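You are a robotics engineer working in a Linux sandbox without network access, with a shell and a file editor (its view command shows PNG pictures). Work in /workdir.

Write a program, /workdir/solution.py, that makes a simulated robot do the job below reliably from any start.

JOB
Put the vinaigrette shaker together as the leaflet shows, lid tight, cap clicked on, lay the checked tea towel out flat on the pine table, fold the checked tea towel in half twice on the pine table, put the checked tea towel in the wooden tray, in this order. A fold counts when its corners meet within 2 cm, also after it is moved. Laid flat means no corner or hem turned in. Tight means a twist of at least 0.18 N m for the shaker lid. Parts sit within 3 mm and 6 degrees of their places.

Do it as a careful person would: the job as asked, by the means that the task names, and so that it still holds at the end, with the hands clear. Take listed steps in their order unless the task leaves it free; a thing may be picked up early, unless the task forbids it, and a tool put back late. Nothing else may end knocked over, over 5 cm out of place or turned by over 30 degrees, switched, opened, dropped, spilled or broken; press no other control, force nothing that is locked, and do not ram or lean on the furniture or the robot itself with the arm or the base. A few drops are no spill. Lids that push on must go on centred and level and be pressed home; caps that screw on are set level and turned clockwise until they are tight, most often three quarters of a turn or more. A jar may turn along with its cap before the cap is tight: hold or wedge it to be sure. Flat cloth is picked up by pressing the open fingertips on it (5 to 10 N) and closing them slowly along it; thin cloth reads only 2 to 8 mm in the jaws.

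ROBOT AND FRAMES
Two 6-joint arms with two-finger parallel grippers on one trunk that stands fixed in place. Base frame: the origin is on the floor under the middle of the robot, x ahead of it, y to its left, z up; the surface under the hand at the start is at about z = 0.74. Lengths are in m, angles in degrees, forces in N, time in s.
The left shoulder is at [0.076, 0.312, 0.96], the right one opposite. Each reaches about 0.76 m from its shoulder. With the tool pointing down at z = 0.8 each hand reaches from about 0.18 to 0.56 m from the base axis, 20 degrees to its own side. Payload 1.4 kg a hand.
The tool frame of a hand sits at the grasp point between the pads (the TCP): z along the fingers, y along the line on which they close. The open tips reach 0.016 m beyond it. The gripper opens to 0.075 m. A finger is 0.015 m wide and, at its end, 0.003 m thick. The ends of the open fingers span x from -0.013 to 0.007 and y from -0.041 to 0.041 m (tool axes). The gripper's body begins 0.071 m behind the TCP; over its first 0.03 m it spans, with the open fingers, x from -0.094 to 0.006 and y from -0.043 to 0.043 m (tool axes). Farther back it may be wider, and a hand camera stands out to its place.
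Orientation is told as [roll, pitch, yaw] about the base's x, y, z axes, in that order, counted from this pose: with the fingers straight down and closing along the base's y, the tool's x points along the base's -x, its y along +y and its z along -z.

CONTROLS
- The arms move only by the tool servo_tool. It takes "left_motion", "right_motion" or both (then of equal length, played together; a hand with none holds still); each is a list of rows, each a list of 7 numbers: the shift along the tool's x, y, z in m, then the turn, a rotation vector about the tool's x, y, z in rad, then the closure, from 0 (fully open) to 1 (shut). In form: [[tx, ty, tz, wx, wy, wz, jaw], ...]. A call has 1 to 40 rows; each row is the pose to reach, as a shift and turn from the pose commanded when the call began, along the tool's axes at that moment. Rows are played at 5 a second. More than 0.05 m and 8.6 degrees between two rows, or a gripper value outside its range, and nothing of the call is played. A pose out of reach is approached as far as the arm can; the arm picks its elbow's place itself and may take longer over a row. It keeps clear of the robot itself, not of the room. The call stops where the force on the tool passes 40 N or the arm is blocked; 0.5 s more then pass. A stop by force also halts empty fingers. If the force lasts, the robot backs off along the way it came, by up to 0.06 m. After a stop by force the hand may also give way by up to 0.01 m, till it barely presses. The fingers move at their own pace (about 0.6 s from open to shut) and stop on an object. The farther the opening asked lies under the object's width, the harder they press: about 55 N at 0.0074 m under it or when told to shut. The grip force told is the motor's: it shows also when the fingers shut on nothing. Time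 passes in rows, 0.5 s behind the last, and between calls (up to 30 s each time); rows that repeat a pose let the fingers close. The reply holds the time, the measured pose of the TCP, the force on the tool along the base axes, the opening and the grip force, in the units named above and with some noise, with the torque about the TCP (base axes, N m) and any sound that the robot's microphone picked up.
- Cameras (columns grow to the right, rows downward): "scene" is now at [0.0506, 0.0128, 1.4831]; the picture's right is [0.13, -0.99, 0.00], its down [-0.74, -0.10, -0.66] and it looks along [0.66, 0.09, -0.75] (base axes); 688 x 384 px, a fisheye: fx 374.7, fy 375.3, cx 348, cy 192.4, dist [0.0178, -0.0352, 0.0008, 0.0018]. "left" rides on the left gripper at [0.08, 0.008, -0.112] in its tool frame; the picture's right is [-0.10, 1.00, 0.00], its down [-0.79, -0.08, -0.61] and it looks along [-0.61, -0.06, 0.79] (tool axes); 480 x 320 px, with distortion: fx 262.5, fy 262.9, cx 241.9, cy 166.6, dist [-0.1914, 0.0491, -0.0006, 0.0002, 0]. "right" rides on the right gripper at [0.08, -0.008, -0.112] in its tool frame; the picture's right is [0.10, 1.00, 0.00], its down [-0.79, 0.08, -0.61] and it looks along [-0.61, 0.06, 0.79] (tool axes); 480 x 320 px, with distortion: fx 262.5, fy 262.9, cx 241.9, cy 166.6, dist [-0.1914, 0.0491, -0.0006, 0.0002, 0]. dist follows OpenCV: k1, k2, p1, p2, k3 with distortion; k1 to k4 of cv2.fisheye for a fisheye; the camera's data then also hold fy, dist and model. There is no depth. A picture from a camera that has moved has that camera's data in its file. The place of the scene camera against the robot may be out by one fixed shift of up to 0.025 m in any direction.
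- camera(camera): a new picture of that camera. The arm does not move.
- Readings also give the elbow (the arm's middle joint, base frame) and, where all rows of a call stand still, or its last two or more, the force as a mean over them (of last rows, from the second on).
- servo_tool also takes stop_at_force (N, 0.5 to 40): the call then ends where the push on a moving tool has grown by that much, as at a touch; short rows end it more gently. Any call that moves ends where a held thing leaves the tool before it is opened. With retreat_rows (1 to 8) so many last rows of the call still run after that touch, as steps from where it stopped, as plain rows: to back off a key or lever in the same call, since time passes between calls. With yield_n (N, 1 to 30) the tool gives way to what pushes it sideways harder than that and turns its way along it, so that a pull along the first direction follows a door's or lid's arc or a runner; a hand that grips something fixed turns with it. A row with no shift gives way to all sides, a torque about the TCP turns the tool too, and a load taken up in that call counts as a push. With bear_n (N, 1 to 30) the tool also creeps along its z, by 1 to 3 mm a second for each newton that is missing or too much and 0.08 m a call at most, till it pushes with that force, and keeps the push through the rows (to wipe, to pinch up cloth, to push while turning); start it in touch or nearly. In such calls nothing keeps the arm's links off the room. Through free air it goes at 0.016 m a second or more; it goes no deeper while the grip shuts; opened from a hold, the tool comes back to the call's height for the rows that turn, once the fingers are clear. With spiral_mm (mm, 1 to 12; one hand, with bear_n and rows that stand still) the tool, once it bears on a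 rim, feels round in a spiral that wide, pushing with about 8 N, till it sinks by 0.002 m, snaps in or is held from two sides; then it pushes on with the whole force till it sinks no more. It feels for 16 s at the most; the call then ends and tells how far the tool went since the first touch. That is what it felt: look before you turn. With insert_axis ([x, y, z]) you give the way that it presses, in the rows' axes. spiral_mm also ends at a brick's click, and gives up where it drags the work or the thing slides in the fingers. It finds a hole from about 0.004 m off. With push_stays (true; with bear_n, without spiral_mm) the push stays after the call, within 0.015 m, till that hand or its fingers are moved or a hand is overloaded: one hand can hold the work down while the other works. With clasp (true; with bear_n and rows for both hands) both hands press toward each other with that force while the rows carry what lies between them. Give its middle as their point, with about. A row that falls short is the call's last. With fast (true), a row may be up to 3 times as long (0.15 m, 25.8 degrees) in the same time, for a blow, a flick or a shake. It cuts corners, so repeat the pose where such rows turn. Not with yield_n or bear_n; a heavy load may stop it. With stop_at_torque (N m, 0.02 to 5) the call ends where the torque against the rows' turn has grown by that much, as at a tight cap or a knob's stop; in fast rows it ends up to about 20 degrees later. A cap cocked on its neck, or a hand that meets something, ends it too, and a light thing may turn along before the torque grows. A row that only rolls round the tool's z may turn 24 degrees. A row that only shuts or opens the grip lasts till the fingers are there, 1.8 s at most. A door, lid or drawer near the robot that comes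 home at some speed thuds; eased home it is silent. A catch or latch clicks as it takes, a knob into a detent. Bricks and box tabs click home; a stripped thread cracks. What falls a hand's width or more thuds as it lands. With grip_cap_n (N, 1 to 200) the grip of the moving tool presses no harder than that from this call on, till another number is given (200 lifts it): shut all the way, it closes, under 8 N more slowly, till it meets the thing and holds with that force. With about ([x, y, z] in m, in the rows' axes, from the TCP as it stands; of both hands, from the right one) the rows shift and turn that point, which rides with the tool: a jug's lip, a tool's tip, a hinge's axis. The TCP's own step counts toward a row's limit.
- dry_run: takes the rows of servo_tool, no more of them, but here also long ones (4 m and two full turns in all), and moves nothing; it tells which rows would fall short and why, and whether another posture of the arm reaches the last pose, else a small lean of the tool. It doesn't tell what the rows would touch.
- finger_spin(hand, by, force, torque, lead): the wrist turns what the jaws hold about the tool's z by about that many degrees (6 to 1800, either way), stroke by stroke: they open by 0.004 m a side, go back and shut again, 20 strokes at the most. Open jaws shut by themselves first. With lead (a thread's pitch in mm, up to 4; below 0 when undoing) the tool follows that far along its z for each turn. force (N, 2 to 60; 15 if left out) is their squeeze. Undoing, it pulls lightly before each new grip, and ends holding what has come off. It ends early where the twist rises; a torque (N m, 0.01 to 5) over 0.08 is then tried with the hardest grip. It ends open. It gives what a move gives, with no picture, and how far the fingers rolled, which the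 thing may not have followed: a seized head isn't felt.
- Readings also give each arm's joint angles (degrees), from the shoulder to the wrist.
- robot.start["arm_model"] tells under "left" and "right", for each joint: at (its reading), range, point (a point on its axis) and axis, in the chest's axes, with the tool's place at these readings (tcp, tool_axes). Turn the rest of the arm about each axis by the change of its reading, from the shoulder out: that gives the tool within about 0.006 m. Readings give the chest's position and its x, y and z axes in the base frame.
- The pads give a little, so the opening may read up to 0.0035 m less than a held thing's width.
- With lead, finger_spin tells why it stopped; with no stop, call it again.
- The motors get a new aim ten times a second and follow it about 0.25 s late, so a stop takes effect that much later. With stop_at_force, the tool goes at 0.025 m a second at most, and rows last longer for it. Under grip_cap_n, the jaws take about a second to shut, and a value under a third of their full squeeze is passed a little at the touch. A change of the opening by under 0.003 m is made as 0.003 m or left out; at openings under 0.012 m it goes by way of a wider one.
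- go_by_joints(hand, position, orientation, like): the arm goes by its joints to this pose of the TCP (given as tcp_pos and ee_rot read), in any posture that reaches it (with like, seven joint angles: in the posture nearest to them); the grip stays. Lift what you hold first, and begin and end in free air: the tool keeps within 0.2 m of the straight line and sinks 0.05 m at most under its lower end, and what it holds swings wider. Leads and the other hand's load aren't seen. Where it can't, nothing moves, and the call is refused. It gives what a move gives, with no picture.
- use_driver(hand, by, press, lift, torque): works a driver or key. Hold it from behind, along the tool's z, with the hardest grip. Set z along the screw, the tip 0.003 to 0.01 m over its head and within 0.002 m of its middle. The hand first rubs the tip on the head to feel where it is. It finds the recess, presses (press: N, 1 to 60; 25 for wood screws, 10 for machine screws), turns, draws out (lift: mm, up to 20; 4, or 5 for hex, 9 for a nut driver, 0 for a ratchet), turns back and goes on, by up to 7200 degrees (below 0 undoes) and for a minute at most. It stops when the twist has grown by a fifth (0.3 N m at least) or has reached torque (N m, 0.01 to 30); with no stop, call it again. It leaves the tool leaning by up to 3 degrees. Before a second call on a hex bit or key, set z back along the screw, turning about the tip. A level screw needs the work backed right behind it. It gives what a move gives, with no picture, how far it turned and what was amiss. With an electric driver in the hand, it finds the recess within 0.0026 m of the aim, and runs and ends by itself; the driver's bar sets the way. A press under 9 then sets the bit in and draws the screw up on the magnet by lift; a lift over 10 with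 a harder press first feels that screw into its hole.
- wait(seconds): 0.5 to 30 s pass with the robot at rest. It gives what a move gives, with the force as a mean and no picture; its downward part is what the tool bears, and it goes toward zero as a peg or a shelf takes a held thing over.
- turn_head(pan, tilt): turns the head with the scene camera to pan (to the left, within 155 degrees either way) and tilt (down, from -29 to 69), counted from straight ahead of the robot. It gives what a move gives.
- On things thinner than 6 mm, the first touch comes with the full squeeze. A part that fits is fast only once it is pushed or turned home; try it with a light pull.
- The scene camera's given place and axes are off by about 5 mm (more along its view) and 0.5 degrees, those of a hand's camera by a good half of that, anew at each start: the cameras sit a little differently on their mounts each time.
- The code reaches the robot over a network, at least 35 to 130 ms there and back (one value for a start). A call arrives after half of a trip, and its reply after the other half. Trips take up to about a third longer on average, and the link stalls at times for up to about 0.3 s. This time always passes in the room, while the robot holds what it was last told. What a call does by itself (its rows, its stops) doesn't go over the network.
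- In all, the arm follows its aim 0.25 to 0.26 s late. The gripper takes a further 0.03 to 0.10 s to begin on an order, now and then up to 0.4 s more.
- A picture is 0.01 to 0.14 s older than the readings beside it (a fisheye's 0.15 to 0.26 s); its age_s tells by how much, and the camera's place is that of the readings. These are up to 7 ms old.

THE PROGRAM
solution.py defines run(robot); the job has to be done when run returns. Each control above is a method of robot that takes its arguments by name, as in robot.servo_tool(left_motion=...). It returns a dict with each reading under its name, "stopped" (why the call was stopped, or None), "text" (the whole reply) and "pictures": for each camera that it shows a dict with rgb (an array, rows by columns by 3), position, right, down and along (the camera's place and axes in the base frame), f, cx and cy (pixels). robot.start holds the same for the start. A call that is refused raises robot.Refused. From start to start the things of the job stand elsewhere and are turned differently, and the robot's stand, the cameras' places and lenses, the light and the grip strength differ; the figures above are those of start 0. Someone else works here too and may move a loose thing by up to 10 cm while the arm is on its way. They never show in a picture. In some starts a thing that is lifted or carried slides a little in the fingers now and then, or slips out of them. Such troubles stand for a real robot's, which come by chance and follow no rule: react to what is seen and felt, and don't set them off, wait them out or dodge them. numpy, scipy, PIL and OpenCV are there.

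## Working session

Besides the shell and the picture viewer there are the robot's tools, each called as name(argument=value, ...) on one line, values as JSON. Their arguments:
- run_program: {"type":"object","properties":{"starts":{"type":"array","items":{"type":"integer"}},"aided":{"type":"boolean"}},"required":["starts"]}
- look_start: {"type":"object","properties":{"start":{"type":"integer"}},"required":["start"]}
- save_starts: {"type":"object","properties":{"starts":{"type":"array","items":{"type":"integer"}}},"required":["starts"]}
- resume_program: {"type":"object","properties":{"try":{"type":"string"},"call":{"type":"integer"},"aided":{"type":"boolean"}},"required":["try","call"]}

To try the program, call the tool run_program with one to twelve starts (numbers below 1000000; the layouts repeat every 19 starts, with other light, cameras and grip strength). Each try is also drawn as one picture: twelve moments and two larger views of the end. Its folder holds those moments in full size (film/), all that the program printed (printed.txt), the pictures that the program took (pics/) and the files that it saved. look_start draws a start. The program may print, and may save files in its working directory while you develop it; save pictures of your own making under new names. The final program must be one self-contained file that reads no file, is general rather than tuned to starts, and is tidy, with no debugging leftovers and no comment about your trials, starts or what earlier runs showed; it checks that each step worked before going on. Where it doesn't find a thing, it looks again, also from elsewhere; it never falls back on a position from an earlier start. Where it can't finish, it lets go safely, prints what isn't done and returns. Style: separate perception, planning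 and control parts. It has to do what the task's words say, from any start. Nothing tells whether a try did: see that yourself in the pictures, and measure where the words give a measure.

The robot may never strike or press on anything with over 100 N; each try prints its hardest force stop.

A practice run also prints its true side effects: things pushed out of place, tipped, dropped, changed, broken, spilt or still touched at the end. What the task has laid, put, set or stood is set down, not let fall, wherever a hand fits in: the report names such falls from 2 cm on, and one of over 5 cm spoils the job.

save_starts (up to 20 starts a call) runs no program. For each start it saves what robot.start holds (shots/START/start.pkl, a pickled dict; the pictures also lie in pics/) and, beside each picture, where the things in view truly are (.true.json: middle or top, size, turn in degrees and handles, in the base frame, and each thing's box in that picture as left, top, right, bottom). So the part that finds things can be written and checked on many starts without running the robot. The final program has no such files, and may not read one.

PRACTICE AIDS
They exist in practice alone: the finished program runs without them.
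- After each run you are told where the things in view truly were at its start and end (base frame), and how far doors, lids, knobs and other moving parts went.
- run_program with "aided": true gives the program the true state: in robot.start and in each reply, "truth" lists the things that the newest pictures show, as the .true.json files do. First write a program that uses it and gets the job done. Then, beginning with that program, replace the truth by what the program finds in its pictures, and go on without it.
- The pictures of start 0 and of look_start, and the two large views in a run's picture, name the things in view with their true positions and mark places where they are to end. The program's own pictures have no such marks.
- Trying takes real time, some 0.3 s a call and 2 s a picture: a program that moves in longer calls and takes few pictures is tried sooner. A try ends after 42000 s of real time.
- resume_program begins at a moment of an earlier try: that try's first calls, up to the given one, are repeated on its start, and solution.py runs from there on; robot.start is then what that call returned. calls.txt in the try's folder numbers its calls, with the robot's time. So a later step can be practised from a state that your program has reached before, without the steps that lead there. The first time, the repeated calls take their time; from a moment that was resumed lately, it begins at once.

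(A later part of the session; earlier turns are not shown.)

```bash
cd /workdir/dev; cat > o3.py <<'E'
from o2 import *
ims=[]; G=Grid((0.12,0.62),(-0.76,-0.16),0.003)
for n,v in O:
    if n[9:] not in ('44','61','63','57','19','35','33'): continue
    c=Colours(v); f=lambda i:v.from_above(i.astype(np.float32),G,TABLE+0.015)[::-1,::-1]
    g=lambda a:np.repeat((np.clip(a,0,1)*255).astype(np.uint8)[...,None],3,2)
    ims.append(np.vstack([f(v.rgb).astype(np.uint8),g(f(c.dim)/1.6),g(0.3+f(c.red-0.13*np.minimum(c.blue,0))*6),g(0.5+f(c.blue))]))
show(ims,7,1.0)
E
python3 o3.py; sed -n 1,104p src/22_calibration.py
```

```text
@dataclass
class Shot:
    """A view for the calibration, with a cue for each slab that it is meant to show."""
    arm: object
    view: View
    cues: dict
    dark: np.ndarray
    tips: np.ndarray


class Calibration:
    """Fits the errors of the arms and cameras to pictures of the board and the tray.

    The unknowns are, for each arm, six joint offsets, its base's shift and its camera's shift
    and turn, then the scene camera's shift and turn, then each slab's shift and turn.
    """

    BOARD, TRAY = 0, 1
    HEIGHTS = (BOARD_HEIGHT, TRAY_HEIGHT)
    ARM_SPREAD = vec([0.6, 0.7, 0.6, 3.5, 1.5, 3], [15] * 3, [5] * 3, [0.3] * 3)
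    SPREAD = vec(ARM_SPREAD, ARM_SPREAD, [14] * 3, [0.5] * 3, [40, 40, 5] * 2)

    def __init__(self, arms, board, tray):
        self.arms, self.first_slabs = arms, (board, tray)
        self.x = np.zeros(len(self.SPREAD))
        self.shots = []

    def errors(self, arm, x):
        return x[15 * self.arms.index(arm):][:9]

    def mount(self, arm, x):
        return corrected(arm.rated_mount, x[15 * self.arms.index(arm):][9:15])

    @staticmethod
    def scene_error(x):
        return x[30:36]

    def slab(self, which, x):
        first, change = self.first_slabs[which], x[36 + 3 * which:]
        return replace(first, centre=first.centre + change[:2] / 1000, yaw=first.yaw + change[2])

    def camera(self, arm, view, x):
        if arm is None:
            return corrected(view.rated_pose, self.scene_error(x))
        return arm.chain.true_pose(view.q, self.errors(arm, x)).then(self.mount(arm, x))

    def add(self, arm, view, *slabs):
        colours = Colours(view)
        cues = {which: (colours.pale, colours.dim * (colours.cloth < 0.7))[which] for which in slabs}
        tips = fingertip_pixels(view, arm.rated_mount) if arm else None
        self.shots.append(Shot(arm, view, cues, grown(grown(colours.dark & (colours.cloth > 0.4), -1), 5), tips))

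    def _outline(self, which, camera, x):
        """A slab's outline as a camera sees it: its foot on near sides, its top on far ones."""
        points, normals = self.slab(which, x).outline(0.006 + 0.004 * which, inset=0.016)
        near = ((camera.p[:2] - points) * normals).sum(1) > 0
        z = TABLE + np.where(near, 0.001, self.HEIGHTS[which] - 0.001)
        return np.c_[points, z], np.c_[-normals[:, 1], normals[:, 0], 0 * z]

    def _edges(self, shot, which, reach):
        """The pixels where a picture shows the outline, with the outline's normals there."""
        camera = self.camera(shot.arm, shot.view, self.x)
        points, tangents = self._outline(which, camera, self.x)
        pixels = shot.view.project(points, camera)
        along = unit(shot.view.project(points + tangents * 0.002, camera) - pixels)
        normals = np.c_[-along[:, 1], along[:, 0]]
        offsets, falls = steepest_fall(shot.cues[which], pixels, normals, reach if shot.arm else min(reach, 8))
        found = pixels + normals * offsets[:, None]
        good = (falls > 0.35) & shot.view.shows(found, 4) & (sample(shot.dark.astype(np.float32), found) < 0.1)
        return shot, which, good, found[good], normals[good]

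    def _misses(self, edges, x):
        shot, which, good, found, normals = edges
        camera = self.camera(shot.arm, shot.view, x)
        return ((shot.view.project(self._outline(which, camera, x)[0][good], camera) - found) * normals).sum(1)

    def _priors(self, x):
        """Everything is near its rated value, and straight ahead the tool is about where it is read."""
        terms = [x / self.SPREAD]
        for arm in self.arms:
            mine = [shot for shot in self.shots if shot.arm is arm]
            ahead = Pose(at_height(arm.chain.base + heading(0) * 0.3, 0.85), FINGERS_DOWN)
            terms.append((arm.chain.true_pose(arm.chain.inverse(ahead), self.errors(arm, x)).p - ahead.p) / 0.004)
            tips = np.nanmedian([shot.tips for shot in mine], axis=0)
            misses = mine[0].view.project(FINGER_ENDS, self.mount(arm, x)) - tips
            terms.append(np.nan_to_num(misses).ravel() / 0.4)
        return np.concatenate(terms)

    def solve(self, reaches, slabs):
        """Refines the fit on these slabs, seeking edges within each reach (pixels) in turn."""
        for reach in reaches:
            edges = [self._edges(shot, which, reach) for shot in self.shots for which in shot.cues if which in slabs]

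            def misses(x):
                return np.concatenate([self._misses(edge, x) * (1 if edge[0].arm else 3) for edge in edges])

            self.x = robust_fit(misses, self._priors, self.x, self.SPREAD, max(reach / 5, 0.8), weight=0.3)

    def support(self, arm):
        """For each outline in the pictures of an arm (None: the scene camera), the points that fit."""
        return [int((abs(self._misses(self._edges(shot, which, 4), self.x)) < 1.5).sum())
                for shot in self.shots if shot.arm is arm for which in shot.cues]
```

View /workdir/view/a.png

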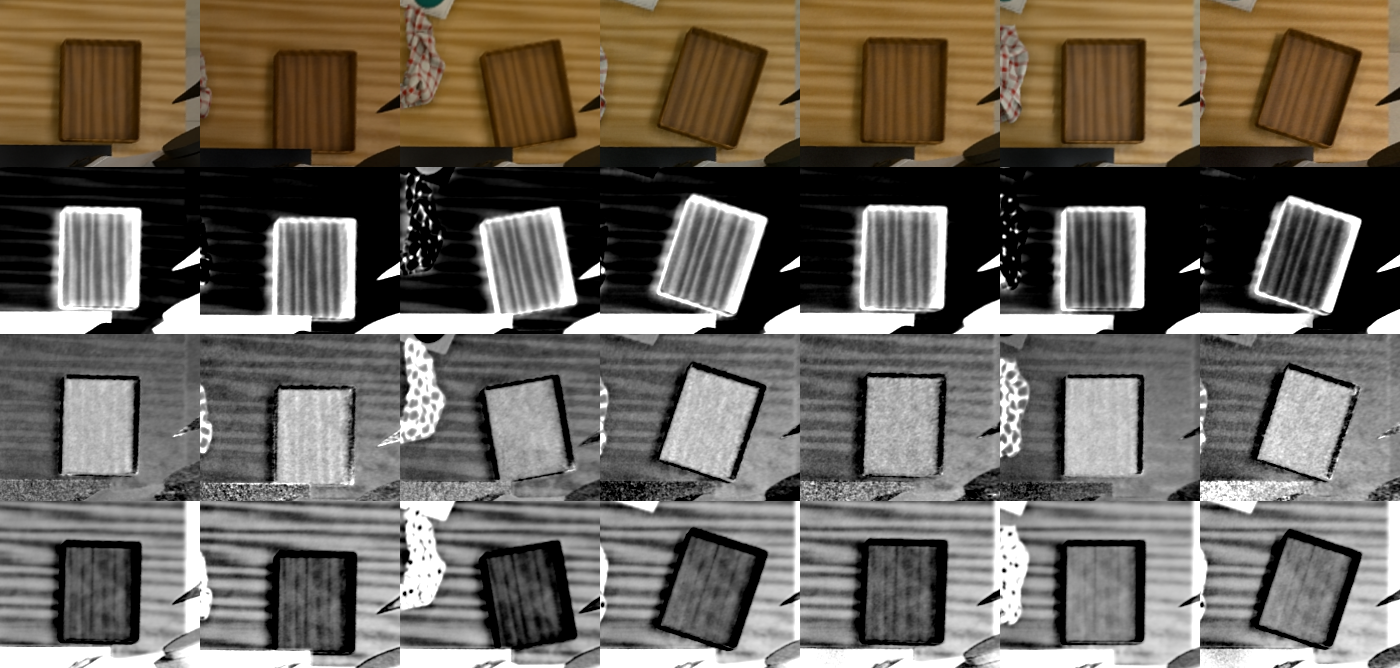

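```bash
cd /workdir/dev; python3 - <<'E'
from ed import *
import inspect, ed; print(inspect.getsource(ed))
E
python3 - <<'E'
s=open('/workdir/dev/src/20_view.py').read()
old=s[s.index("    tray = wood * (0.7"):s.index("    score, tray = best_rectangle(np.where(hidden")]
new='''    floor = grown(grown(wood * redder > 0.5, -2), 3)
    tray = wood * np.maximum(np.clip(dim - 0.4, 0, 1) * (0.5 + 0.5 * grown(floor, 4)), floor)
    hidden = grown(grown(dark > 0.5, -3), 4)
'''
open('/workdir/dev/src/20_view.py','w').write(s.replace(old,new))
E
sed -i 's/T=find_tray(v);/v.pose=v.rated_pose; T=find_tray(v);/' o2.py; python3 o2.py | awk '{printf "%s | ", $0} NR%2==0 {print ""}'
```

```text
def sub(f,a,b,n=1):
    f='/workdir/dev/src/'+f if '/' not in f else f
    s=open(f).read(); assert s.count(a)==n,(f,a,s.count(a)); open(f,'w').write(s.replace(a,b))
def cut(f,a,b,new):
    """replace from start of a up to (not including) b; b=None: to the end"""
    f='/workdir/dev/src/'+f if '/' not in f else f
    s=open(f).read(); assert s.count(a)==1,(f,a,s.count(a)); i=s.index(a); j=len(s) if b is None else s.index(b,i+len(a)); open(f,'w').write(s[:i]+new+s[j:])

start19  0.8339 (array([17., 15.]), 1) -1 [0.347, -0.467] | start20  0.7401 (array([-13., -15.]), 0) -10 [0.325, -0.437] | 
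start21  0.8137 (array([-1., 12.]), 2) -8 [0.325, -0.364] | start22  0.8581 (array([-2., -8.]), 0) 0 [0.35, -0.468] | 
start23  0.8112 (array([ 3., -4.]), 0) 0 [0.345, -0.468] | start24  0.7787 (array([-4.,  1.]), -1) -9 [0.336, -0.437] | 
start25  0.8204 (array([11., -8.]), 0) -18 [0.353, -0.488] | start26  0.7934 (array([-11.,  -7.]), 0) -12 [0.331, -0.417] | 
start27  0.8327 (array([ 8., 18.]), -1) -7 [0.34, -0.494] | start28  0.7931 (array([ 0., 29.]), 0) -2 [0.328, -0.369] | 
start29  0.8416 (array([4., 5.]), 0) 4 [0.348, -0.493] | start30  0.7829 (array([ 3., 13.]), -1) -5 [0.321, -0.473] | 
start31  0.8206 (array([ 8., -1.]), -1) 7 [0.352, -0.455] | start32  0.7736 (array([  3., -10.]), -1) 9 [0.329, -0.378] | 
start33  0.7098 (array([-8., 12.]), -4) 0 [0.32, -0.508] | start34  0.77 (array([ 7., 12.]), -1) 11 [0.357, -0.484] | 
start35  0.7869 (array([-15.,   0.]), -2) 10 [0.335, -0.552] | start36  0.8448 (array([-13.,  14.]), 0) 14 [0.349, -0.45] | 
start37  0.8152 (array([-4.,  8.]), -1) 15 [0.344, -0.56] | start38  0.8251 (array([9., 7.]), 1) -1 [0.347, -0.467] | 
start40  0.7247 (array([11., 16.]), 0) -8 [0.325, -0.364] | start44  0.745 (array([-5., 24.]), -2) -18 [0.353, -0.488] | 
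start48  0.7861 (array([8., 1.]), -4) 4 [0.348, -0.493] | start43  0.8096 (array([12.,  5.]), -1) -9 [0.336, -0.437] | 
start45  0.7891 (array([-3.,  5.]), 0) -12 [0.331, -0.417] | start54  0.8135 (array([  1., -12.]), 0) 10 [0.335, -0.552] | 
start57  0.7939 (array([ 9., 15.]), 1) -1 [0.347, -0.467] | start58  0.8666 (array([15.,  1.]), 0) -10 [0.325, -0.437] | 
start59  0.7962 (array([-1.,  0.]), 2) -8 [0.325, -0.364] | start60  0.8498 (array([10., 20.]), 0) 0 [0.35, -0.468] | 
start61  0.7835 (array([-17.,  16.]), 0) 0 [0.345, -0.468] | start62  0.7452 (array([-8., 17.]), -1) -9 [0.336, -0.437] | 
start63  0.7449 (array([-5., 12.]), 4) -18 [0.353, -0.488] | start66  0.785 (array([16.,  9.]), -2) -2 [0.328, -0.369] | 
start67  0.7813 (array([ 16., -19.]), 2) 4 [0.348, -0.493] | start73  0.8156 (array([-7.,  8.]), 0) 10 [0.335, -0.552] | 
```

```bash
cd /workdir/dev; python3 - <<'E'
from ed import *
sub('20_view.py','tray if score > 0.65','tray if score > 0.62')
sub('10_geometry.py','''    STIFFNESS = np.radians([80.0, 75, 80, 14, 10, 10])
''','''    STIFFNESS = np.radians([80.0, 75, 80, 14, 10, 10])
    HAND_BALLS = np.array([[-0.044, 0, -0.125], [-0.044, 0, -0.085], [-0.035, 0, -0.045], [-0.015, 0, -0.005]])
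    RADII = vec([0.046] * 7, [0.065] * 3, 0.055, 0.048, 0.04, 0.025)
''')
sub('10_geometry.py','''    def inverse(self, pose):
        """The joint angles''','''    def balls(self, q):
        """The centres of the balls, of RADII, that enclose forearm, wrist and hand."""
        pose, points, _ = self.frames(q)
        return np.vstack([np.linspace(points[2], points[3], 8)[:7], np.linspace(points[3], points[4], 3),
                          pose.to_base(self.HAND_BALLS)])

    def inverse(self, pose):
        """The joint angles''')
sub('30_planning.py','''def leant_into_reach(''','''def body_gap(arm, q):
    """How much room the arm has before the robot keeps it from its own platform and trunk."""
    x, y, z = arm.chain.balls(q).T
    beyond = np.array([[x - 0.181, z - 0.854], [x, abs(y) - 0.2]])
    return (np.linalg.norm(np.maximum(beyond, 0), axis=1) - Chain.RADII).min()


def arm_gap(postures):
    """The room between the two arms at {arm: joint angles}."""
    balls = [arm.chain.balls(q) for arm, q in postures.items()]
    hands = [arm.chain.forward(q).to_base(BODY_POINTS[::3]) for arm, q in postures.items()]
    return min((norm(balls[0][:, None] - balls[1]) - Chain.RADII[:, None] - Chain.RADII).min(),
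               cKDTree(hands[0]).query(hands[1], distance_upper_bound=0.1)[0].min())


def leant_into_reach(''')
E
cat > d6.py <<'E'
from fake import *
rig=FakeRig('030_start62','laid'); L,R=rig.arms
for a in rig.arms: a.errors=np.zeros(9)
def P(arm,p,yaw,lean,toward=None):
    ax=tool_axes(yaw,lean,toward); return Pose(vec(p)-ax@TIPS,ax)
def ev(pl,pr):
    ql,qr=L.joints_for(pl),R.joints_for(pr); m=(L.chain.margin(ql),R.chain.margin(qr))
    if min(m)<0: return f'reach{m[0]:.0f},{m[1]:.0f}'
    return f'{1000*arm_gap({L:ql,R:qr}):4.0f} b{1000*body_gap(L,ql):3.0f} m{m[0]:.0f},{m[1]:.0f}'
if __name__=='__main__':
  for yl,pl in ((0,0),(0,-12),(0,12),(-15,0),(-170,24),(-90,0),(-90,24)):
    for yr,pr in ((0,24),(15,24),(0,36)):
        print(yl,pl,yr,pr,' | '.join(ev(P(L,(0.235,y,z),yl,pl),P(R,(0.551,y,z),yr,pr)) for y in (-0.15,-0.07,0.02) for z in (0.74,0.8)))
E
python3 d6.py
```

```text
0 0 0 24    9 b 43 m21,45 |  -13 b 43 m16,41 |   16 b 43 m45,30 |    3 b 43 m35,26 | reach56,-8 | reach45,-99
0 0 15 24   13 b 43 m21,46 |   -9 b 43 m16,43 |   22 b 43 m45,33 |    9 b 43 m35,29 |   33 b 43 m56,2 | reach45,-8
0 0 0 36   -5 b 43 m21,63 |  -22 b 43 m16,61 |    4 b 43 m45,51 |   -6 b 43 m35,48 |   15 b 43 m56,28 |   12 b 43 m45,24
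0 -12 0 24   -7 b 47 m2,45 | reach-6,41 |   -5 b 47 m34,30 |  -18 b 47 m25,26 | reach46,-8 | reach35,-99
0 -12 15 24   -4 b 47 m2,46 | reach-6,43 |    0 b 47 m34,33 |  -12 b 47 m25,29 |    5 b 47 m46,2 | reach35,-8
0 -12 0 36  -28 b 47 m2,63 | reach-6,61 |  -22 b 47 m34,51 |  -31 b 47 m25,48 |  -16 b 47 m46,28 |  -19 b 47 m35,24
0 12 0 24   32 b 19 m33,45 |    6 b 36 m28,41 |   41 b 19 m54,30 |   27 b 36 m43,26 | reach54,-8 | reach53,-99
0 12 15 24   35 b 19 m33,46 |   10 b 36 m28,43 |   47 b 19 m54,33 |   32 b 36 m43,29 |   63 b 19 m54,2 | reach53,-8
0 12 0 36   22 b 19 m33,63 |    2 b 36 m28,61 |   33 b 19 m54,51 |   22 b 36 m43,48 |   47 b 19 m54,28 |   44 b 36 m53,24
-15 0 0 24    5 b 43 m15,45 |  -19 b 43 m9,41 |    9 b 43 m43,30 |   -5 b 43 m33,26 | reach55,-8 | reach44,-99
-15 0 15 24    8 b 43 m15,46 |  -15 b 43 m9,43 |   15 b 43 m43,33 |    0 b 43 m33,29 |   25 b 43 m55,2 | reach44,-8
-15 0 0 36   -9 b 43 m15,63 |  -28 b 43 m9,61 |   -1 b 43 m43,51 |  -14 b 43 m33,48 |    9 b 43 m55,28 |    4 b 43 m44,24
-170 24 0 24   10 b  8 m11,45 |  -12 b 10 m11,41 |   15 b  8 m6,30 |    1 b 10 m6,26 | reach-2,-8 | reach-2,-99
-170 24 15 24   14 b  8 m11,46 |   -8 b 10 m11,43 |   20 b  8 m6,33 |    7 b 10 m6,29 | reach-2,2 | reach-2,-8
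-170 24 0 36   -3 b  8 m11,63 |  -21 b 10 m11,61 |    4 b  8 m6,51 |   -8 b 10 m6,48 | reach-2,28 | reach-2,24
-90 0 0 24   19 b  5 m3,45 | reach-7,41 |   15 b  5 m41,30 |   -8 b 14 m32,26 | reach55,-8 | reach43,-99
-90 0 15 24   21 b  5 m3,46 | reach-7,43 |   20 b  5 m41,33 |   -2 b 14 m32,29 |   23 b  5 m55,2 | reach43,-8
-90 0 0 36   13 b  5 m3,63 | reach-7,61 |   12 b  5 m41,51 |   -9 b 14 m32,48 |   15 b  5 m55,28 |    6 b 14 m43,24
-90 24 0 24   77 b  6 m56,45 |   57 b 17 m53,41 |   85 b  6 m61,30 |   79 b 17 m65,26 | reach41,-8 | reach45,-99
-90 24 15 24   81 b  6 m56,46 |   62 b 17 m53,43 |   88 b  6 m61,33 |   84 b 17 m65,29 |   87 b  6 m41,2 | reach45,-8
-90 24 0 36   65 b  6 m56,63 |   52 b 17 m53,61 |   69 b  6 m61,51 |   69 b 17 m65,48 |   69 b  6 m41,28 |   69 b 17 m45,24
```

```bash
cd /workdir/dev; cat > w1.py <<'E'
from fake import *
rig=FakeRig('030_start62','laid'); layout,parts,spread=rig.extra
n=rig.L['states']['laid'][0]; v=[v for v in rig.L['views'] if v.fisheye and v.call<=n+1][-1]
c=np.array(v.truth['checked tea towel']['own_corners']); print(c, norm(c-np.roll(c,-1,0)))
cl=Cloth(v,layout); G=Grid((0.18,0.62),(-0.34,0.24),0.0007)
W=Weave(cl.checks,vec(spread.centre),spread.yaw); print(len(cl.checks),len(W.points)); print(np.array([W.spot(p) for p in c])/CHECK)
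A=np.linalg.lstsq(np.c_[W.weft,np.ones(len(W.weft))],W.points,rcond=None)[0]; print(norm(A[:2])*CHECK, (np.c_[W.weft,np.ones(len(W.weft))]@A-W.points).std(0))
im=np.ascontiguousarray(v.from_above(v.rgb,G,CLOTH_LEVEL))
for p in W.points: cv2.circle(im,tuple(G.cells(p)[::-1].astype(int).tolist()),2,(0,255,0),-1)
for p in c: cv2.circle(im,tuple(G.cells(p)[::-1].astype(int).tolist()),3,(0,0,255),-1)
L=load_log('035_start62'); hv=[x for x in L['views'] if not x.fisheye][0]
show([im[::-1,::-1],cv2.resize(hv.rgb,(828,629))],2,0.85)
E
python3 w1.py
```

```text
[[ 0.231 -0.281  0.757]
 [ 0.252  0.201  0.742]
 [ 0.595  0.202  0.741]
 [ 0.566 -0.292  0.741]] [0.483 0.343 0.495 0.336]
113 113
[[-3.621 -6.338]
 [-3.387  6.221]
 [ 5.415  6.198]
 [ 5.208 -6.352]]
[0.038 0.039] [0.003 0.002]
```

View /workdir/view/a.png

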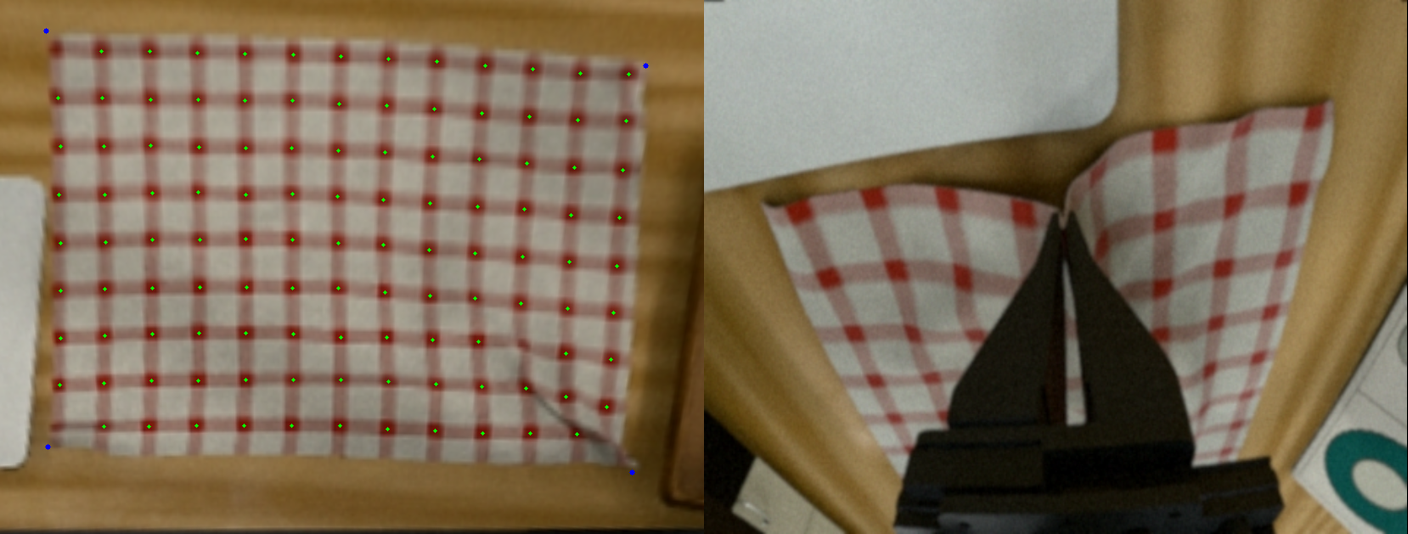

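```bash
cd /workdir/dev; cp -r src src_bak_038; python3 - <<'E'
from ed import *
sub('26_cloth.py','''def patch(point''','''def weave_yaw(checks, about):
    """The bearing of the stripes that run nearest to the bearing `about`."""
    pairs = cKDTree(checks).query_pairs(1.15 * CHECK, output_type="ndarray")
    steps = (checks[pairs[:, 1]] - checks[pairs[:, 0]]) @ (1, 1j)
    return about + wrap(np.angle((steps ** 4).sum(), deg=True) / 4 - about, 90)


class Sheet:
    """Cloth that lies as a rectangle, open or folded, measured on the weave of its top layer."""

    def __init__(self, cloth, yaw):
        if len(cloth.checks) < 9:
            raise Trouble("the towel's checks do not show")
        self.cloth, self.yaw = cloth, weave_yaw(cloth.checks, yaw)
        self.weave = Weave(cloth.checks, cloth.checks.mean(0), self.yaw)
        rim = np.array([self.weave.spot(point) for point in cloth.contour[::3]])
        low, high = np.percentile(rim, (4, 96), axis=0)
        shares = (2 * rim - low - high) / (high - low)
        low, high = np.array([[np.median(rim[side * shares[:, axis] >= abs(shares).max(1), axis]) for axis in (0, 1)]
                              for side in (-1, 1)])
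        self.middle, self.size = (low + high) / 2, high - low
        self.rim = rim - self.middle

    def at(self, along, across):
        """Where the spot lies that is so far from the middle, along the stripes of `yaw` and to their left."""
        return vec(self.weave.place(self.middle + (along, across)), TABLE)

    def seen_again(self, point, cloth):
        """Where a point of the sheet lies in a closer view of the cloth, or None if that view differs."""
        near = self.weave.points[norm(self.weave.points - point[:2]) < 0.075]
        if min(len(near), len(cloth.checks)) < 3:
            return None
        shifts = cloth.checks[cKDTree(cloth.checks).query(near)[1]] - near
        alike = shifts[norm(shifts - np.median(shifts, axis=0)) < 0.004]
        return point + vec(alike.mean(0), 0) if len(alike) >= 3 else None


def patch(point''')
sub('30_planning.py','''    if clearance < 0.005:
        return math.inf
    roll = arm.joints_for(pose)[5]
    return 3 * max(1 - margin / 15, 0) + 4 * max(1 - clearance / 0.02, 0) + abs(roll) / 120
''','''    if clearance < 0.005:
        return math.inf
    q = arm.joints_for(pose)
    spare = body_gap(arm, q)
    if spare < -0.004:
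        return math.inf
    return 3 * max(1 - margin / 15, 0) + 4 * max(1 - clearance / 0.02, 0) + 4 * max(1 - spare / 0.015, 0) + abs(q[5]) / 120
''')
cut('32_cloth_planning.py','def holding(','def astride(','''def holding(arm, point, yaw, lean=0.0):
    """A pose with the fingertips at a point, or as near to it as the arm gets. Far out, the hand leans more."""
    out = arm.outward(point)
    axes = tool_axes(out + np.clip(wrap(yaw - out), -105, 105), max(lean, np.interp(point[0], (0.45, 0.55), (0, 20))), out)
    for shift, tilt in itertools.product(sorted(np.arange(-0.05, 0.051, 0.01), key=abs), range(0, 41, 8)):
        tips, tilted = point + heading(out) * shift, rotation((0, tilt, 0)) @ axes
        pose = leant_into_reach(arm, Pose(tips - tilted @ TIPS, tilted), about=tips)
        if pose and body_gap(arm, arm.joints_for(pose)) > 0.004 and platform_gap(pose.to_base(BODY_POINTS)) > 0.008:
            return pose
    raise Trouble(f"the {arm.name} arm does not reach {np.round(point, 2)}")


def swinging(start, end, share):
    """A pose between two others, such that the fingertips go straight."""
    axes = start.toward(end, share).R
    return Pose(start.to_base(TIPS) * (1 - share) + end.to_base(TIPS) * share - axes @ TIPS, axes)


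def plan_carry(tracks):
    """The poses along {arm: [(point, yaw)]}, with the hands leant apart as far as the arms need."""
    @functools.cache
    def route(arm, lean):
        return [holding(arm, point, yaw, lean) for point, yaw in tracks[arm]]

    options = []
    for leans in sorted(itertools.product(range(0, 46, 15), repeat=len(tracks)), key=sum):
        with contextlib.suppress(Trouble):
            routes = {arm: route(arm, lean) for arm, lean in zip(tracks, leans)}
            gap = min(arm_gap({arm: arm.joints_for(pose) for arm, pose in zip(routes, poses)})
                      for poses in zip(*routes.values()))
            options.append((-min(gap, 0.035), routes))
            if gap > 0.035:
                break
    if not options:
        raise Trouble("the towel cannot be carried that way")
    trace("carry", leans, gap)  #DBG
    return {arm: [swinging(arm.target, poses[0], share) for share in (0.25, 0.5, 0.75)] + poses
            for arm, poses in best(options).items()}


def plan_pinches(wishes, room, gap):
    """Poses with both fingertips level on a point, for {arm: (point, [(cost, yaw)])}; or None."""
    choices = []
    for arm, (point, yaws) in wishes.items():
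        options, point = [], at_height(point, TABLE + BOARD_HEIGHT * (room.layout.board.distance(point) < gap / 3))
        for (cost, yaw), pitch in itertools.product(yaws, (0, 8, -8, 16, -16, 24, -24, 32, -32, 40, -40)):
            pose = tips_at(point, tool_axes(yaw, pitch))
            options.append((cost + abs(pitch) / 16 + awkwardness(arm, pose, room, gap), pose))
        choices.append([option for option in sorted(options, key=lambda option: option[0])[:14] if option[0] < math.inf])
    options = []
    for choice in itertools.product(*choices):
        poses = {arm: pose for arm, (_, pose) in zip(wishes, choice)}
        spare = min(arm_gap({arm: arm.joints_for(pose.raised(rise)) for arm, pose in poses.items()}) for rise in (0, 0.04))
        if spare > 0.01:
            options.append((sum(cost for cost, _ in choice) + 8 * max(1 - spare / 0.04, 0), poses))
    return best(options)


''')
sub('30_planning.py','''        platform = np.maximum(points[:, 0] - PLATFORM_FRONT, points[:, 2] - PLATFORM_TOP)
        return min(self.tree.query(points, distance_upper_bound=0.03)[0].min(), platform.min(), 0.03)''','''        return min(self.tree.query(points, distance_upper_bound=0.03)[0].min(), platform_gap(points), 0.03)''')
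sub('30_planning.py','''class Room:''','''def platform_gap(points):
    return np.maximum(points[:, 0] - PLATFORM_FRONT, points[:, 2] - PLATFORM_TOP).min()


class Room:''')
sub('30_planning.py','''    balls = [arm.chain.balls(q) for arm, q in postures.items()]
''','''    if len(postures) < 2:
        return math.inf
    balls = [arm.chain.balls(q) for arm, q in postures.items()]
''')
sub('10_geometry.py','import itertools','import functools\nimport itertools')
sub('40_control.py','''            end_push = np.zeros(3) if push is None else push
''','''            end_push = np.zeros(3) if push is None else push[arm]
''')
sub('52_shaker.py','push=-UP * force','push={arm: -UP * force}')
sub('52_shaker.py','push=-UP * 18','push={arm: -UP * 18}')
cut('60_towel.py','    def pose_at(','    def close_look(','''    def plan(self, wishes, gap=PINCH_GAP):
        poses = plan_pinches(wishes, self.room, gap)
        if poses is None:
            raise Trouble("the hands cannot get at the towel")
        return poses

    def pose_at(self, arm, corner, facing, inset=INSET):
        return self.plan({arm: (corner.tip + corner.inward * inset, astride(corner, facing))})[arm]

''')
cut('60_towel.py','    def pinch_corner(','    def check_grips(','''    def pinch_corner(self, arm, corner, facing, inset=INSET):
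        pose = self.pose_at(arm, corner, facing, inset)
        if norm((pose.p - arm.target.p)[:2]) > 0.06:
            self.rig.travel(arm, overhead(arm, pose, pose.p[2] + 0.06), hold=0, gap=PINCH_GAP, grip_cap_n=200)
        self.pinch({arm: pose}, bearing(corner.inward))

    def pinch(self, poses, inward, gap=PINCH_GAP, within=0.0025, force=5):
        """Gathers the cloth between the fingertips at {arm: Pose}. Its turning is counted from the bearing `inward`."""
        rig, above = self.rig, {arm: pose.raised(0.02) for arm, pose in poses.items()}
        rig.straight(above, pace=0.015, gap=gap)
        rig.settle(above, within=within)
        rig.straight(poses, pace=0.006, free=False)
        pushes = {arm: 0.0 for arm in poses}
        for _ in range(5):
            if min(arm.force[2] for arm in poses) > force:
                break
            pushes = {arm: push + np.clip(force + 1.5 - arm.force[2], 0, 4) for arm, push in pushes.items()}
            rig.follow({arm: [pose] for arm, pose in poses.items()}, least=2,
                       push={arm: -UP * push for arm, push in pushes.items()})
        trace("pressed", [((arm.pose.p - pose.p) * 1000, arm.force[2], pushes[arm]) for arm, pose in poses.items()])  #DBG
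        for arm, pose in poses.items():
            self.sag[arm] = arm.pose.p[2] - pose.p[2]
        for _ in range(2):
            with contextlib.suppress(Dropped):
                rig.grip(list(poses), 0, rows=8, hold=3)
                break
        rig.straight({arm: pose.raised(0.02 + self.sag[arm]) for arm, pose in poses.items()}, pace=0.01)
        trace("pinched", [(arm.opening, round(yaw_of(arm.pose)), towel_held(arm)) for arm in poses])  #DBG
        self.grips.update({arm: wrap(yaw_of(pose) - inward) for arm, pose in poses.items()})
        self.check_grips()

''')
cut('60_towel.py','''        routes = {}
        counts''','''        self.check_grips()

    def release''','''        tracks = {}
        counts = np.max([np.ceil(norm(np.diff([arm.target.to_base(TIPS)] + [point for point, _ in way], axis=0)) / 0.04)
                         for arm, way in ways.items()], axis=0).astype(int)
        for arm, way in ways.items():
            here, yaw, tracks[arm] = arm.target.to_base(TIPS), yaw_of(arm.target), []
            for (point, inward), count in zip(way, np.maximum(counts, 1)):
                out = arm.outward(point)
                turn = 0 if inward is None else wrap(inward + self.grips[arm] - out) - wrap(yaw - out)
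                tracks[arm] += [(here + (point - here) * share, yaw + turn * share) for share in np.arange(1, count + 1) / count]
                here, yaw = point, yaw + turn
        self.rig.follow(plan_carry(tracks), pace=pace, **options)
''')
sub('60_towel.py','''        self.grips = {}
''','''        self.grips, self.sag = {}, {arm: 0.0 for arm in rig.arms}
''')
E
cat > xi.py <<'E'
def C(): return np.array(TRUTH['checked tea towel']['own_corners'])
def mm(v): return (np.asarray(v)*1000).round(0).astype(int).tolist()
def resume(robot):
    rig,(layout,parts,spread)=restore(robot,BLOB); job=TowelJob(rig,layout,parts.values()); job.parts=parts; job.spread=spread; return job
def gaps():
    c=C(); return 'c1-c0',mm(c[1]-c[0]),'c2-c3',mm(c[2]-c[3]),'c3-c0',mm(c[3]-c[0]),'max',round(1000*norm(c[:,None]-c).max()),'open',TRUTH['checked tea towel']['lies_open'],'top',TRUTH['checked tea towel']['top_z']
def take(job,sheet,points,yaws,gap):
    rig=job.rig; L,R=rig.arms
    poses=job.plan({a:(points[a],yaws[a]) for a in rig.arms},gap)
    rig.follow({a:[overhead(a,p.shifted(vec(0,0.12*a.side,0))),overhead(a,p,p.p[2]+0.05)] for a,p in poses.items()},hold=3,gap=WIDEST,grip_cap_n=200)
    for a in rig.arms:
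        seen=sheet.seen_again(points[a],Cloth(rig.look(a),job.layout,patch(points[a])))
        trace('shift',None if seen is None else mm(seen-points[a]),round(yaw_of(poses[a])),round(angle_between(poses[a].R[:,2],-UP)),level=0)
        if seen is not None: poses[a]=poses[a].shifted(seen-points[a])
    job.pinch(poses,bearing(points[L]-points[R]),gap,0.0012)
    trace('open',L.opening,R.opening,mm(list(job.sag.values())),level=0)
def pair(job,stations,span,**o):
    job.carry({a:[(vec(c[:2],z+job.sag[a])+heading(line)*a.side*span/2,line) for c,z,line in stations] for a in job.rig.arms},**o)
def lay(job,centre,way,length,span,line,floor=TABLE,drag=0.04,pace=0.018,end=0.008):
    u=heading(way); free=centre-u*length/2
    pair(job,[(free-u*(0.02+drag),floor+length+0.015,line)],span,hold=6,pace=pace); job.rig.look(); trace('hang',*gaps(),level=0)
    st=[(-0.01,1.0),(0.1,0.92),(0.27,0.8),(0.54,0.63),(0.82,0.38),(0.97,0.17)]
    pair(job,[(free+u*(a*length-drag*(1-a/2)),floor+h*length,line) for a,h in st]+[(free+u*(length-0.008),floor+end,line)],span,pace=pace); job.rig.look(); trace('laid',*gaps(),level=0)
def away(job,name):
    L,R=job.rig.arms; job.release(L,R,gap=0.025); job.withdraw(); job.survey(); trace(name,*gaps(),level=0); checkpoint(name,job.rig,(job.layout,job.parts,job.spread))
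def fold1(job,bias=0.0,gap=0.04,line2=165):
    rig=job.rig; L,R=rig.arms; S=Sheet(job.survey(),0); trace('sheet',mm(S.size),level=0); h=S.size[0]/2
    pts={L:S.at(-h+0.008,bias),R:S.at(h-0.012,bias)}; line=bearing(pts[L]-pts[R]); span=norm(pts[L]-pts[R]); mid=(pts[L]+pts[R])/2; length=0.485*S.size[1]
    take(job,S,pts,{L:[(abs(t)/10,line+90+t) for t in (0,10,-10)],R:[(abs(t)/10,line+180+t) for t in (0,10,-10)]},gap)
    pair(job,[(mid,TABLE+0.12,line),(mid,TABLE+length+0.015,line2)],span,hold=0,pace=0.018)
    lay(job,vec(0.40,job.spread.centre[1]+0.02,0),line2-90,length,span,line2); away(job,'fold1')
def fold2(job,bias=0.0,gap=0.04):
    rig=job.rig; L,R=rig.arms; S=Sheet(job.survey(),-15); trace('sheet',mm(S.size),level=0); h=S.size[1]/2
    pts={L:S.at(bias,h-0.012),R:S.at(bias,-h+0.012)}; line=bearing(pts[L]-pts[R]); span=norm(pts[L]-pts[R]); mid=(pts[L]+pts[R])/2; length=0.485*S.size[0]
    take(job,S,pts,{a:[(abs(t)/10,line+s+t) for t in (0,10,-10) for s in (0,180)] for a in rig.arms},gap)
    pair(job,[(mid,TABLE+0.1,line),(mid,TABLE+length+0.015,line)],span,hold=0,pace=0.018)
    lay(job,vec(0.37,-0.04,0),180,length,span,90); away(job,'fold2')
E
./mk.sh xi.py 030_start62 laid 'fold1(job); fold2(job)'; cat >> fake.py <<'E'
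def guard_play(s,tracks,**o):
    n=len(next(iter(tracks.values()))); g=[arm_gap({a:(tracks[a][k].q if a in tracks else a.goal) for a in s.arms}) for k in range(n)]; b=[body_gap(a,st.q) for a in tracks for st in tracks[a]]
    if min(g)<0.025 or min(b)<0.003: print('  guard',round(min(g),3),np.argmin(g),n,round(min(b),3),[tracks[a][-1] and a.chain.forward(tracks[a][-1].q).p for a in tracks])
    return _play(s,tracks,**o)
_play=FakeRig.play; FakeRig.play=guard_play
E
sed -i 's/^body(None)/import time; t0=time.time(); body(None); print(time.time()-t0,[l[10:] for l in sol_dev.LOG["lines"] if "carry" in l])/' fk.py; sed -i 's/print(.rows.,rig.rows)/print("rows",rig.rows)/' fk.py;  ./mk.sh xi.py 030_start62 laid 'fold1(job)'; python3 fk.py 030_start62 laid
```

```text
resume 030_start62 call 379
resume 030_start62 call 379
[0] sheet [365, 502]
[0] shift [0, 0, 0] -90 16
[0] shift [0, 0, 0] 0 32
[0] open 0.002 0.002 [0, 0]
[0] hang c1-c0 [21, 482, -15] c2-c3 [29, 494, 0] c3-c0 [335, -11, -16] max 605 open 0.95 top 0.76
[0] laid c1-c0 [21, 482, -15] c2-c3 [29, 494, 0] c3-c0 [335, -11, -16] max 605 open 0.95 top 0.76
[0] fold1 c1-c0 [21, 482, -15] c2-c3 [29, 494, 0] c3-c0 [335, -11, -16] max 605 open 0.95 top 0.76
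1.0826284885406494 ['(15, 0) 0.06391', '(0, 0) 0.05748', '(0, 0) 0.04442']
rows 179
```

```bash
cd /workdir/dev; ./mk.sh xi.py 030_start62 laid 'fold1(job); fold2(job)'
```

```text
resume 030_start62 call 379
```

resume_program(try="030_start62", call=379, aided=true)

```text
start 62: the program ran to its end; ended at 808 s after 2 calls; force stops 0; side effects: none; picture: runs/039_start62/film.png
truly, at the start (base frame, m): vinaigrette shaker middle [0.567, 0.199, 0.767], turned 81.0 degrees; strainer insert middle [0.406, 0.342, 0.754], turned -126.0 degrees; shaker lid middle [0.308, 0.396, 0.764], turned -136.0 degrees; spout cap middle [0.326, 0.236, 0.755], turned -21.0 degrees; checked tea towel middle [0.373, -0.029, 0.764], its own corners [[0.402, -0.084, 0.741], [0.246, 0.004, 0.741], [0.295, -0.092, 0.743], [0.57, -0.007, 0.741]], 16% lying open; pine table top [0.535, -0.05, 0.74], turned -90.0 degrees; linen tray top [0.336, -0.437, 0.745], turned -99.0 degrees; prep board middle [0.36, 0.296, 0.743], turned -94.0 degrees
truly, at the end (base frame, m): shaker lid middle [0.387, 0.424, 0.862], turned 98.0 degrees; spout cap middle [0.387, 0.424, 0.878], turned 9.0 degrees; checked tea towel middle [0.413, -0.043, 0.742], its own corners [[0.231, -0.281, 0.757], [0.252, 0.201, 0.742], [0.595, 0.202, 0.741], [0.566, -0.292, 0.741]], 95% lying open; pine table top [0.535, -0.05, 0.74], turned -90.0 degrees; linen tray top [0.336, -0.437, 0.745], turned -99.0 degrees; shaker leaflet middle [0.772, 0.039, 0.873], turned -96.0 degrees; prep board middle [0.36, 0.296, 0.743], turned -94.0 degrees; wooden tray middle [0.336, -0.437, 0.755], turned -99.0 degrees
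[380] sheet [365, 502]
[381] elf._servo(list(batch), motions, options):
       ~~~~~~~~~~~^^^^^^^^^^^^^^^^^^^^^^^^^^^^^^^
  File "solution.py", line 1744, in _servo
    raise Trouble(f"the arm was stopped: {stopped}")
<run_path>.Trouble: the arm was stopped: stopped in row 31 (left hand): the arm was blocked (arm near the other arm); the commanded pose is now the measured one

real 6 calls 381
```

```bash
cd /workdir/dev; python3 - <<'E'
from fake import *
rig=FakeRig('030_start62','laid'); L=load_log('039_start62'); r=L['calls'][-1][2]; print(r['text'][:900]); print(len(L['calls'][-1][1]['left_motion']))
print([a.q for a in rig.arms],[a.aim for a in rig.arms])
for a in rig.arms: a.read(r)
print([a.q for a in rig.arms],arm_gap({a:a.q for a in rig.arms}))
B=[a.chain.balls(a.q) for a in rig.arms]; d=norm(B[0][:,None]-B[1])-Chain.RADII[:,None]-Chain.RADII; print(np.unravel_index(d.argmin(),d.shape),d.min())
print([a.chain.frames(a.q)[1] for a in rig.arms])
E
```

```text
time: 808.4
left_tcp_pos: [0.251, -0.0414, 0.8337]
left_ee_rot: [0.2, -16.7, -87.2]
left_force: [1.3, -2.0, -1.1]
left_torque: [-0.03, 0.01, 0.0]
left_opening: 0.0734
left_grip_force: 0.0
left_joint angles: [60.5, 27.8, 0.0, 103.5, 33.7, 82.8, -25.7]
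left_elbow: [0.1298, 0.1759, 1.194]
right_tcp_pos: [0.5853, -0.064, 0.8135]
right_ee_rot: [-3.0, -30.7, 2.5]
right_force: [2.1, 0.8, -0.3]
right_torque: [0.06, -0.04, -0.03]
right_opening: 0.0734
right_grip_force: 0.1
right_joint angles: [26.9, 61.9, 0.0, 50.9, 39.9, 105.0, 21.6]
right_elbow: [0.2861, -0.185, 1.084]
left joints allow a turn about the tool's z of: [90.0, -150.0]
right joints allow a turn about the tool's z of: [90.0, -40.0]
chest position: [-0.0001, 0.0001, 0.96]
chest axes: [[1.0, 0.0, 0.0], [0.0, 1.0, 0.0], [0.0, 0.0, 1.0]]
head pan, tilt: [0.0, 58.1]
stops so far: 1
stopped in row 31 (left hand): the arm was blocked (arm n
33
[array([ 54.847,  -6.589, 105.307,  69.419,  -1.92 ,  11.884]), array([-51.442,  -4.781, 107.069,  70.224,   1.811, -12.037])] [array([ 55.207,  -7.15 , 103.014,  69.543,  -1.57 ,  11.452]), array([-51.529,  -5.963, 106.086,  70.183,   1.777, -11.188])]
[array([-60.479,  27.752, 103.53 ,  33.629,  -7.244,  25.731]), array([ 26.913,  61.973,  50.8  ,  39.957, -14.974,  21.585])] 0.052404154621107465
(np.int64(8), np.int64(1)) 0.052404154621107465
[array([[ 0.06 ,  0.3  ,  0.96 ],
       [ 0.07 ,  0.283,  0.96 ],
       [ 0.13 ,  0.176,  1.194],
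       [ 0.241, -0.019,  1.077],
       [ 0.25 , -0.036,  1.006],
       [ 0.25 , -0.036,  1.006]]), array([[ 0.06 , -0.3  ,  0.96 ],
       [ 0.078, -0.291,  0.96 ],
       [ 0.286, -0.185,  1.084],
       [ 0.508, -0.073,  1.045],
       [ 0.538, -0.057,  0.979],
       [ 0.538, -0.057,  0.979]])]
```

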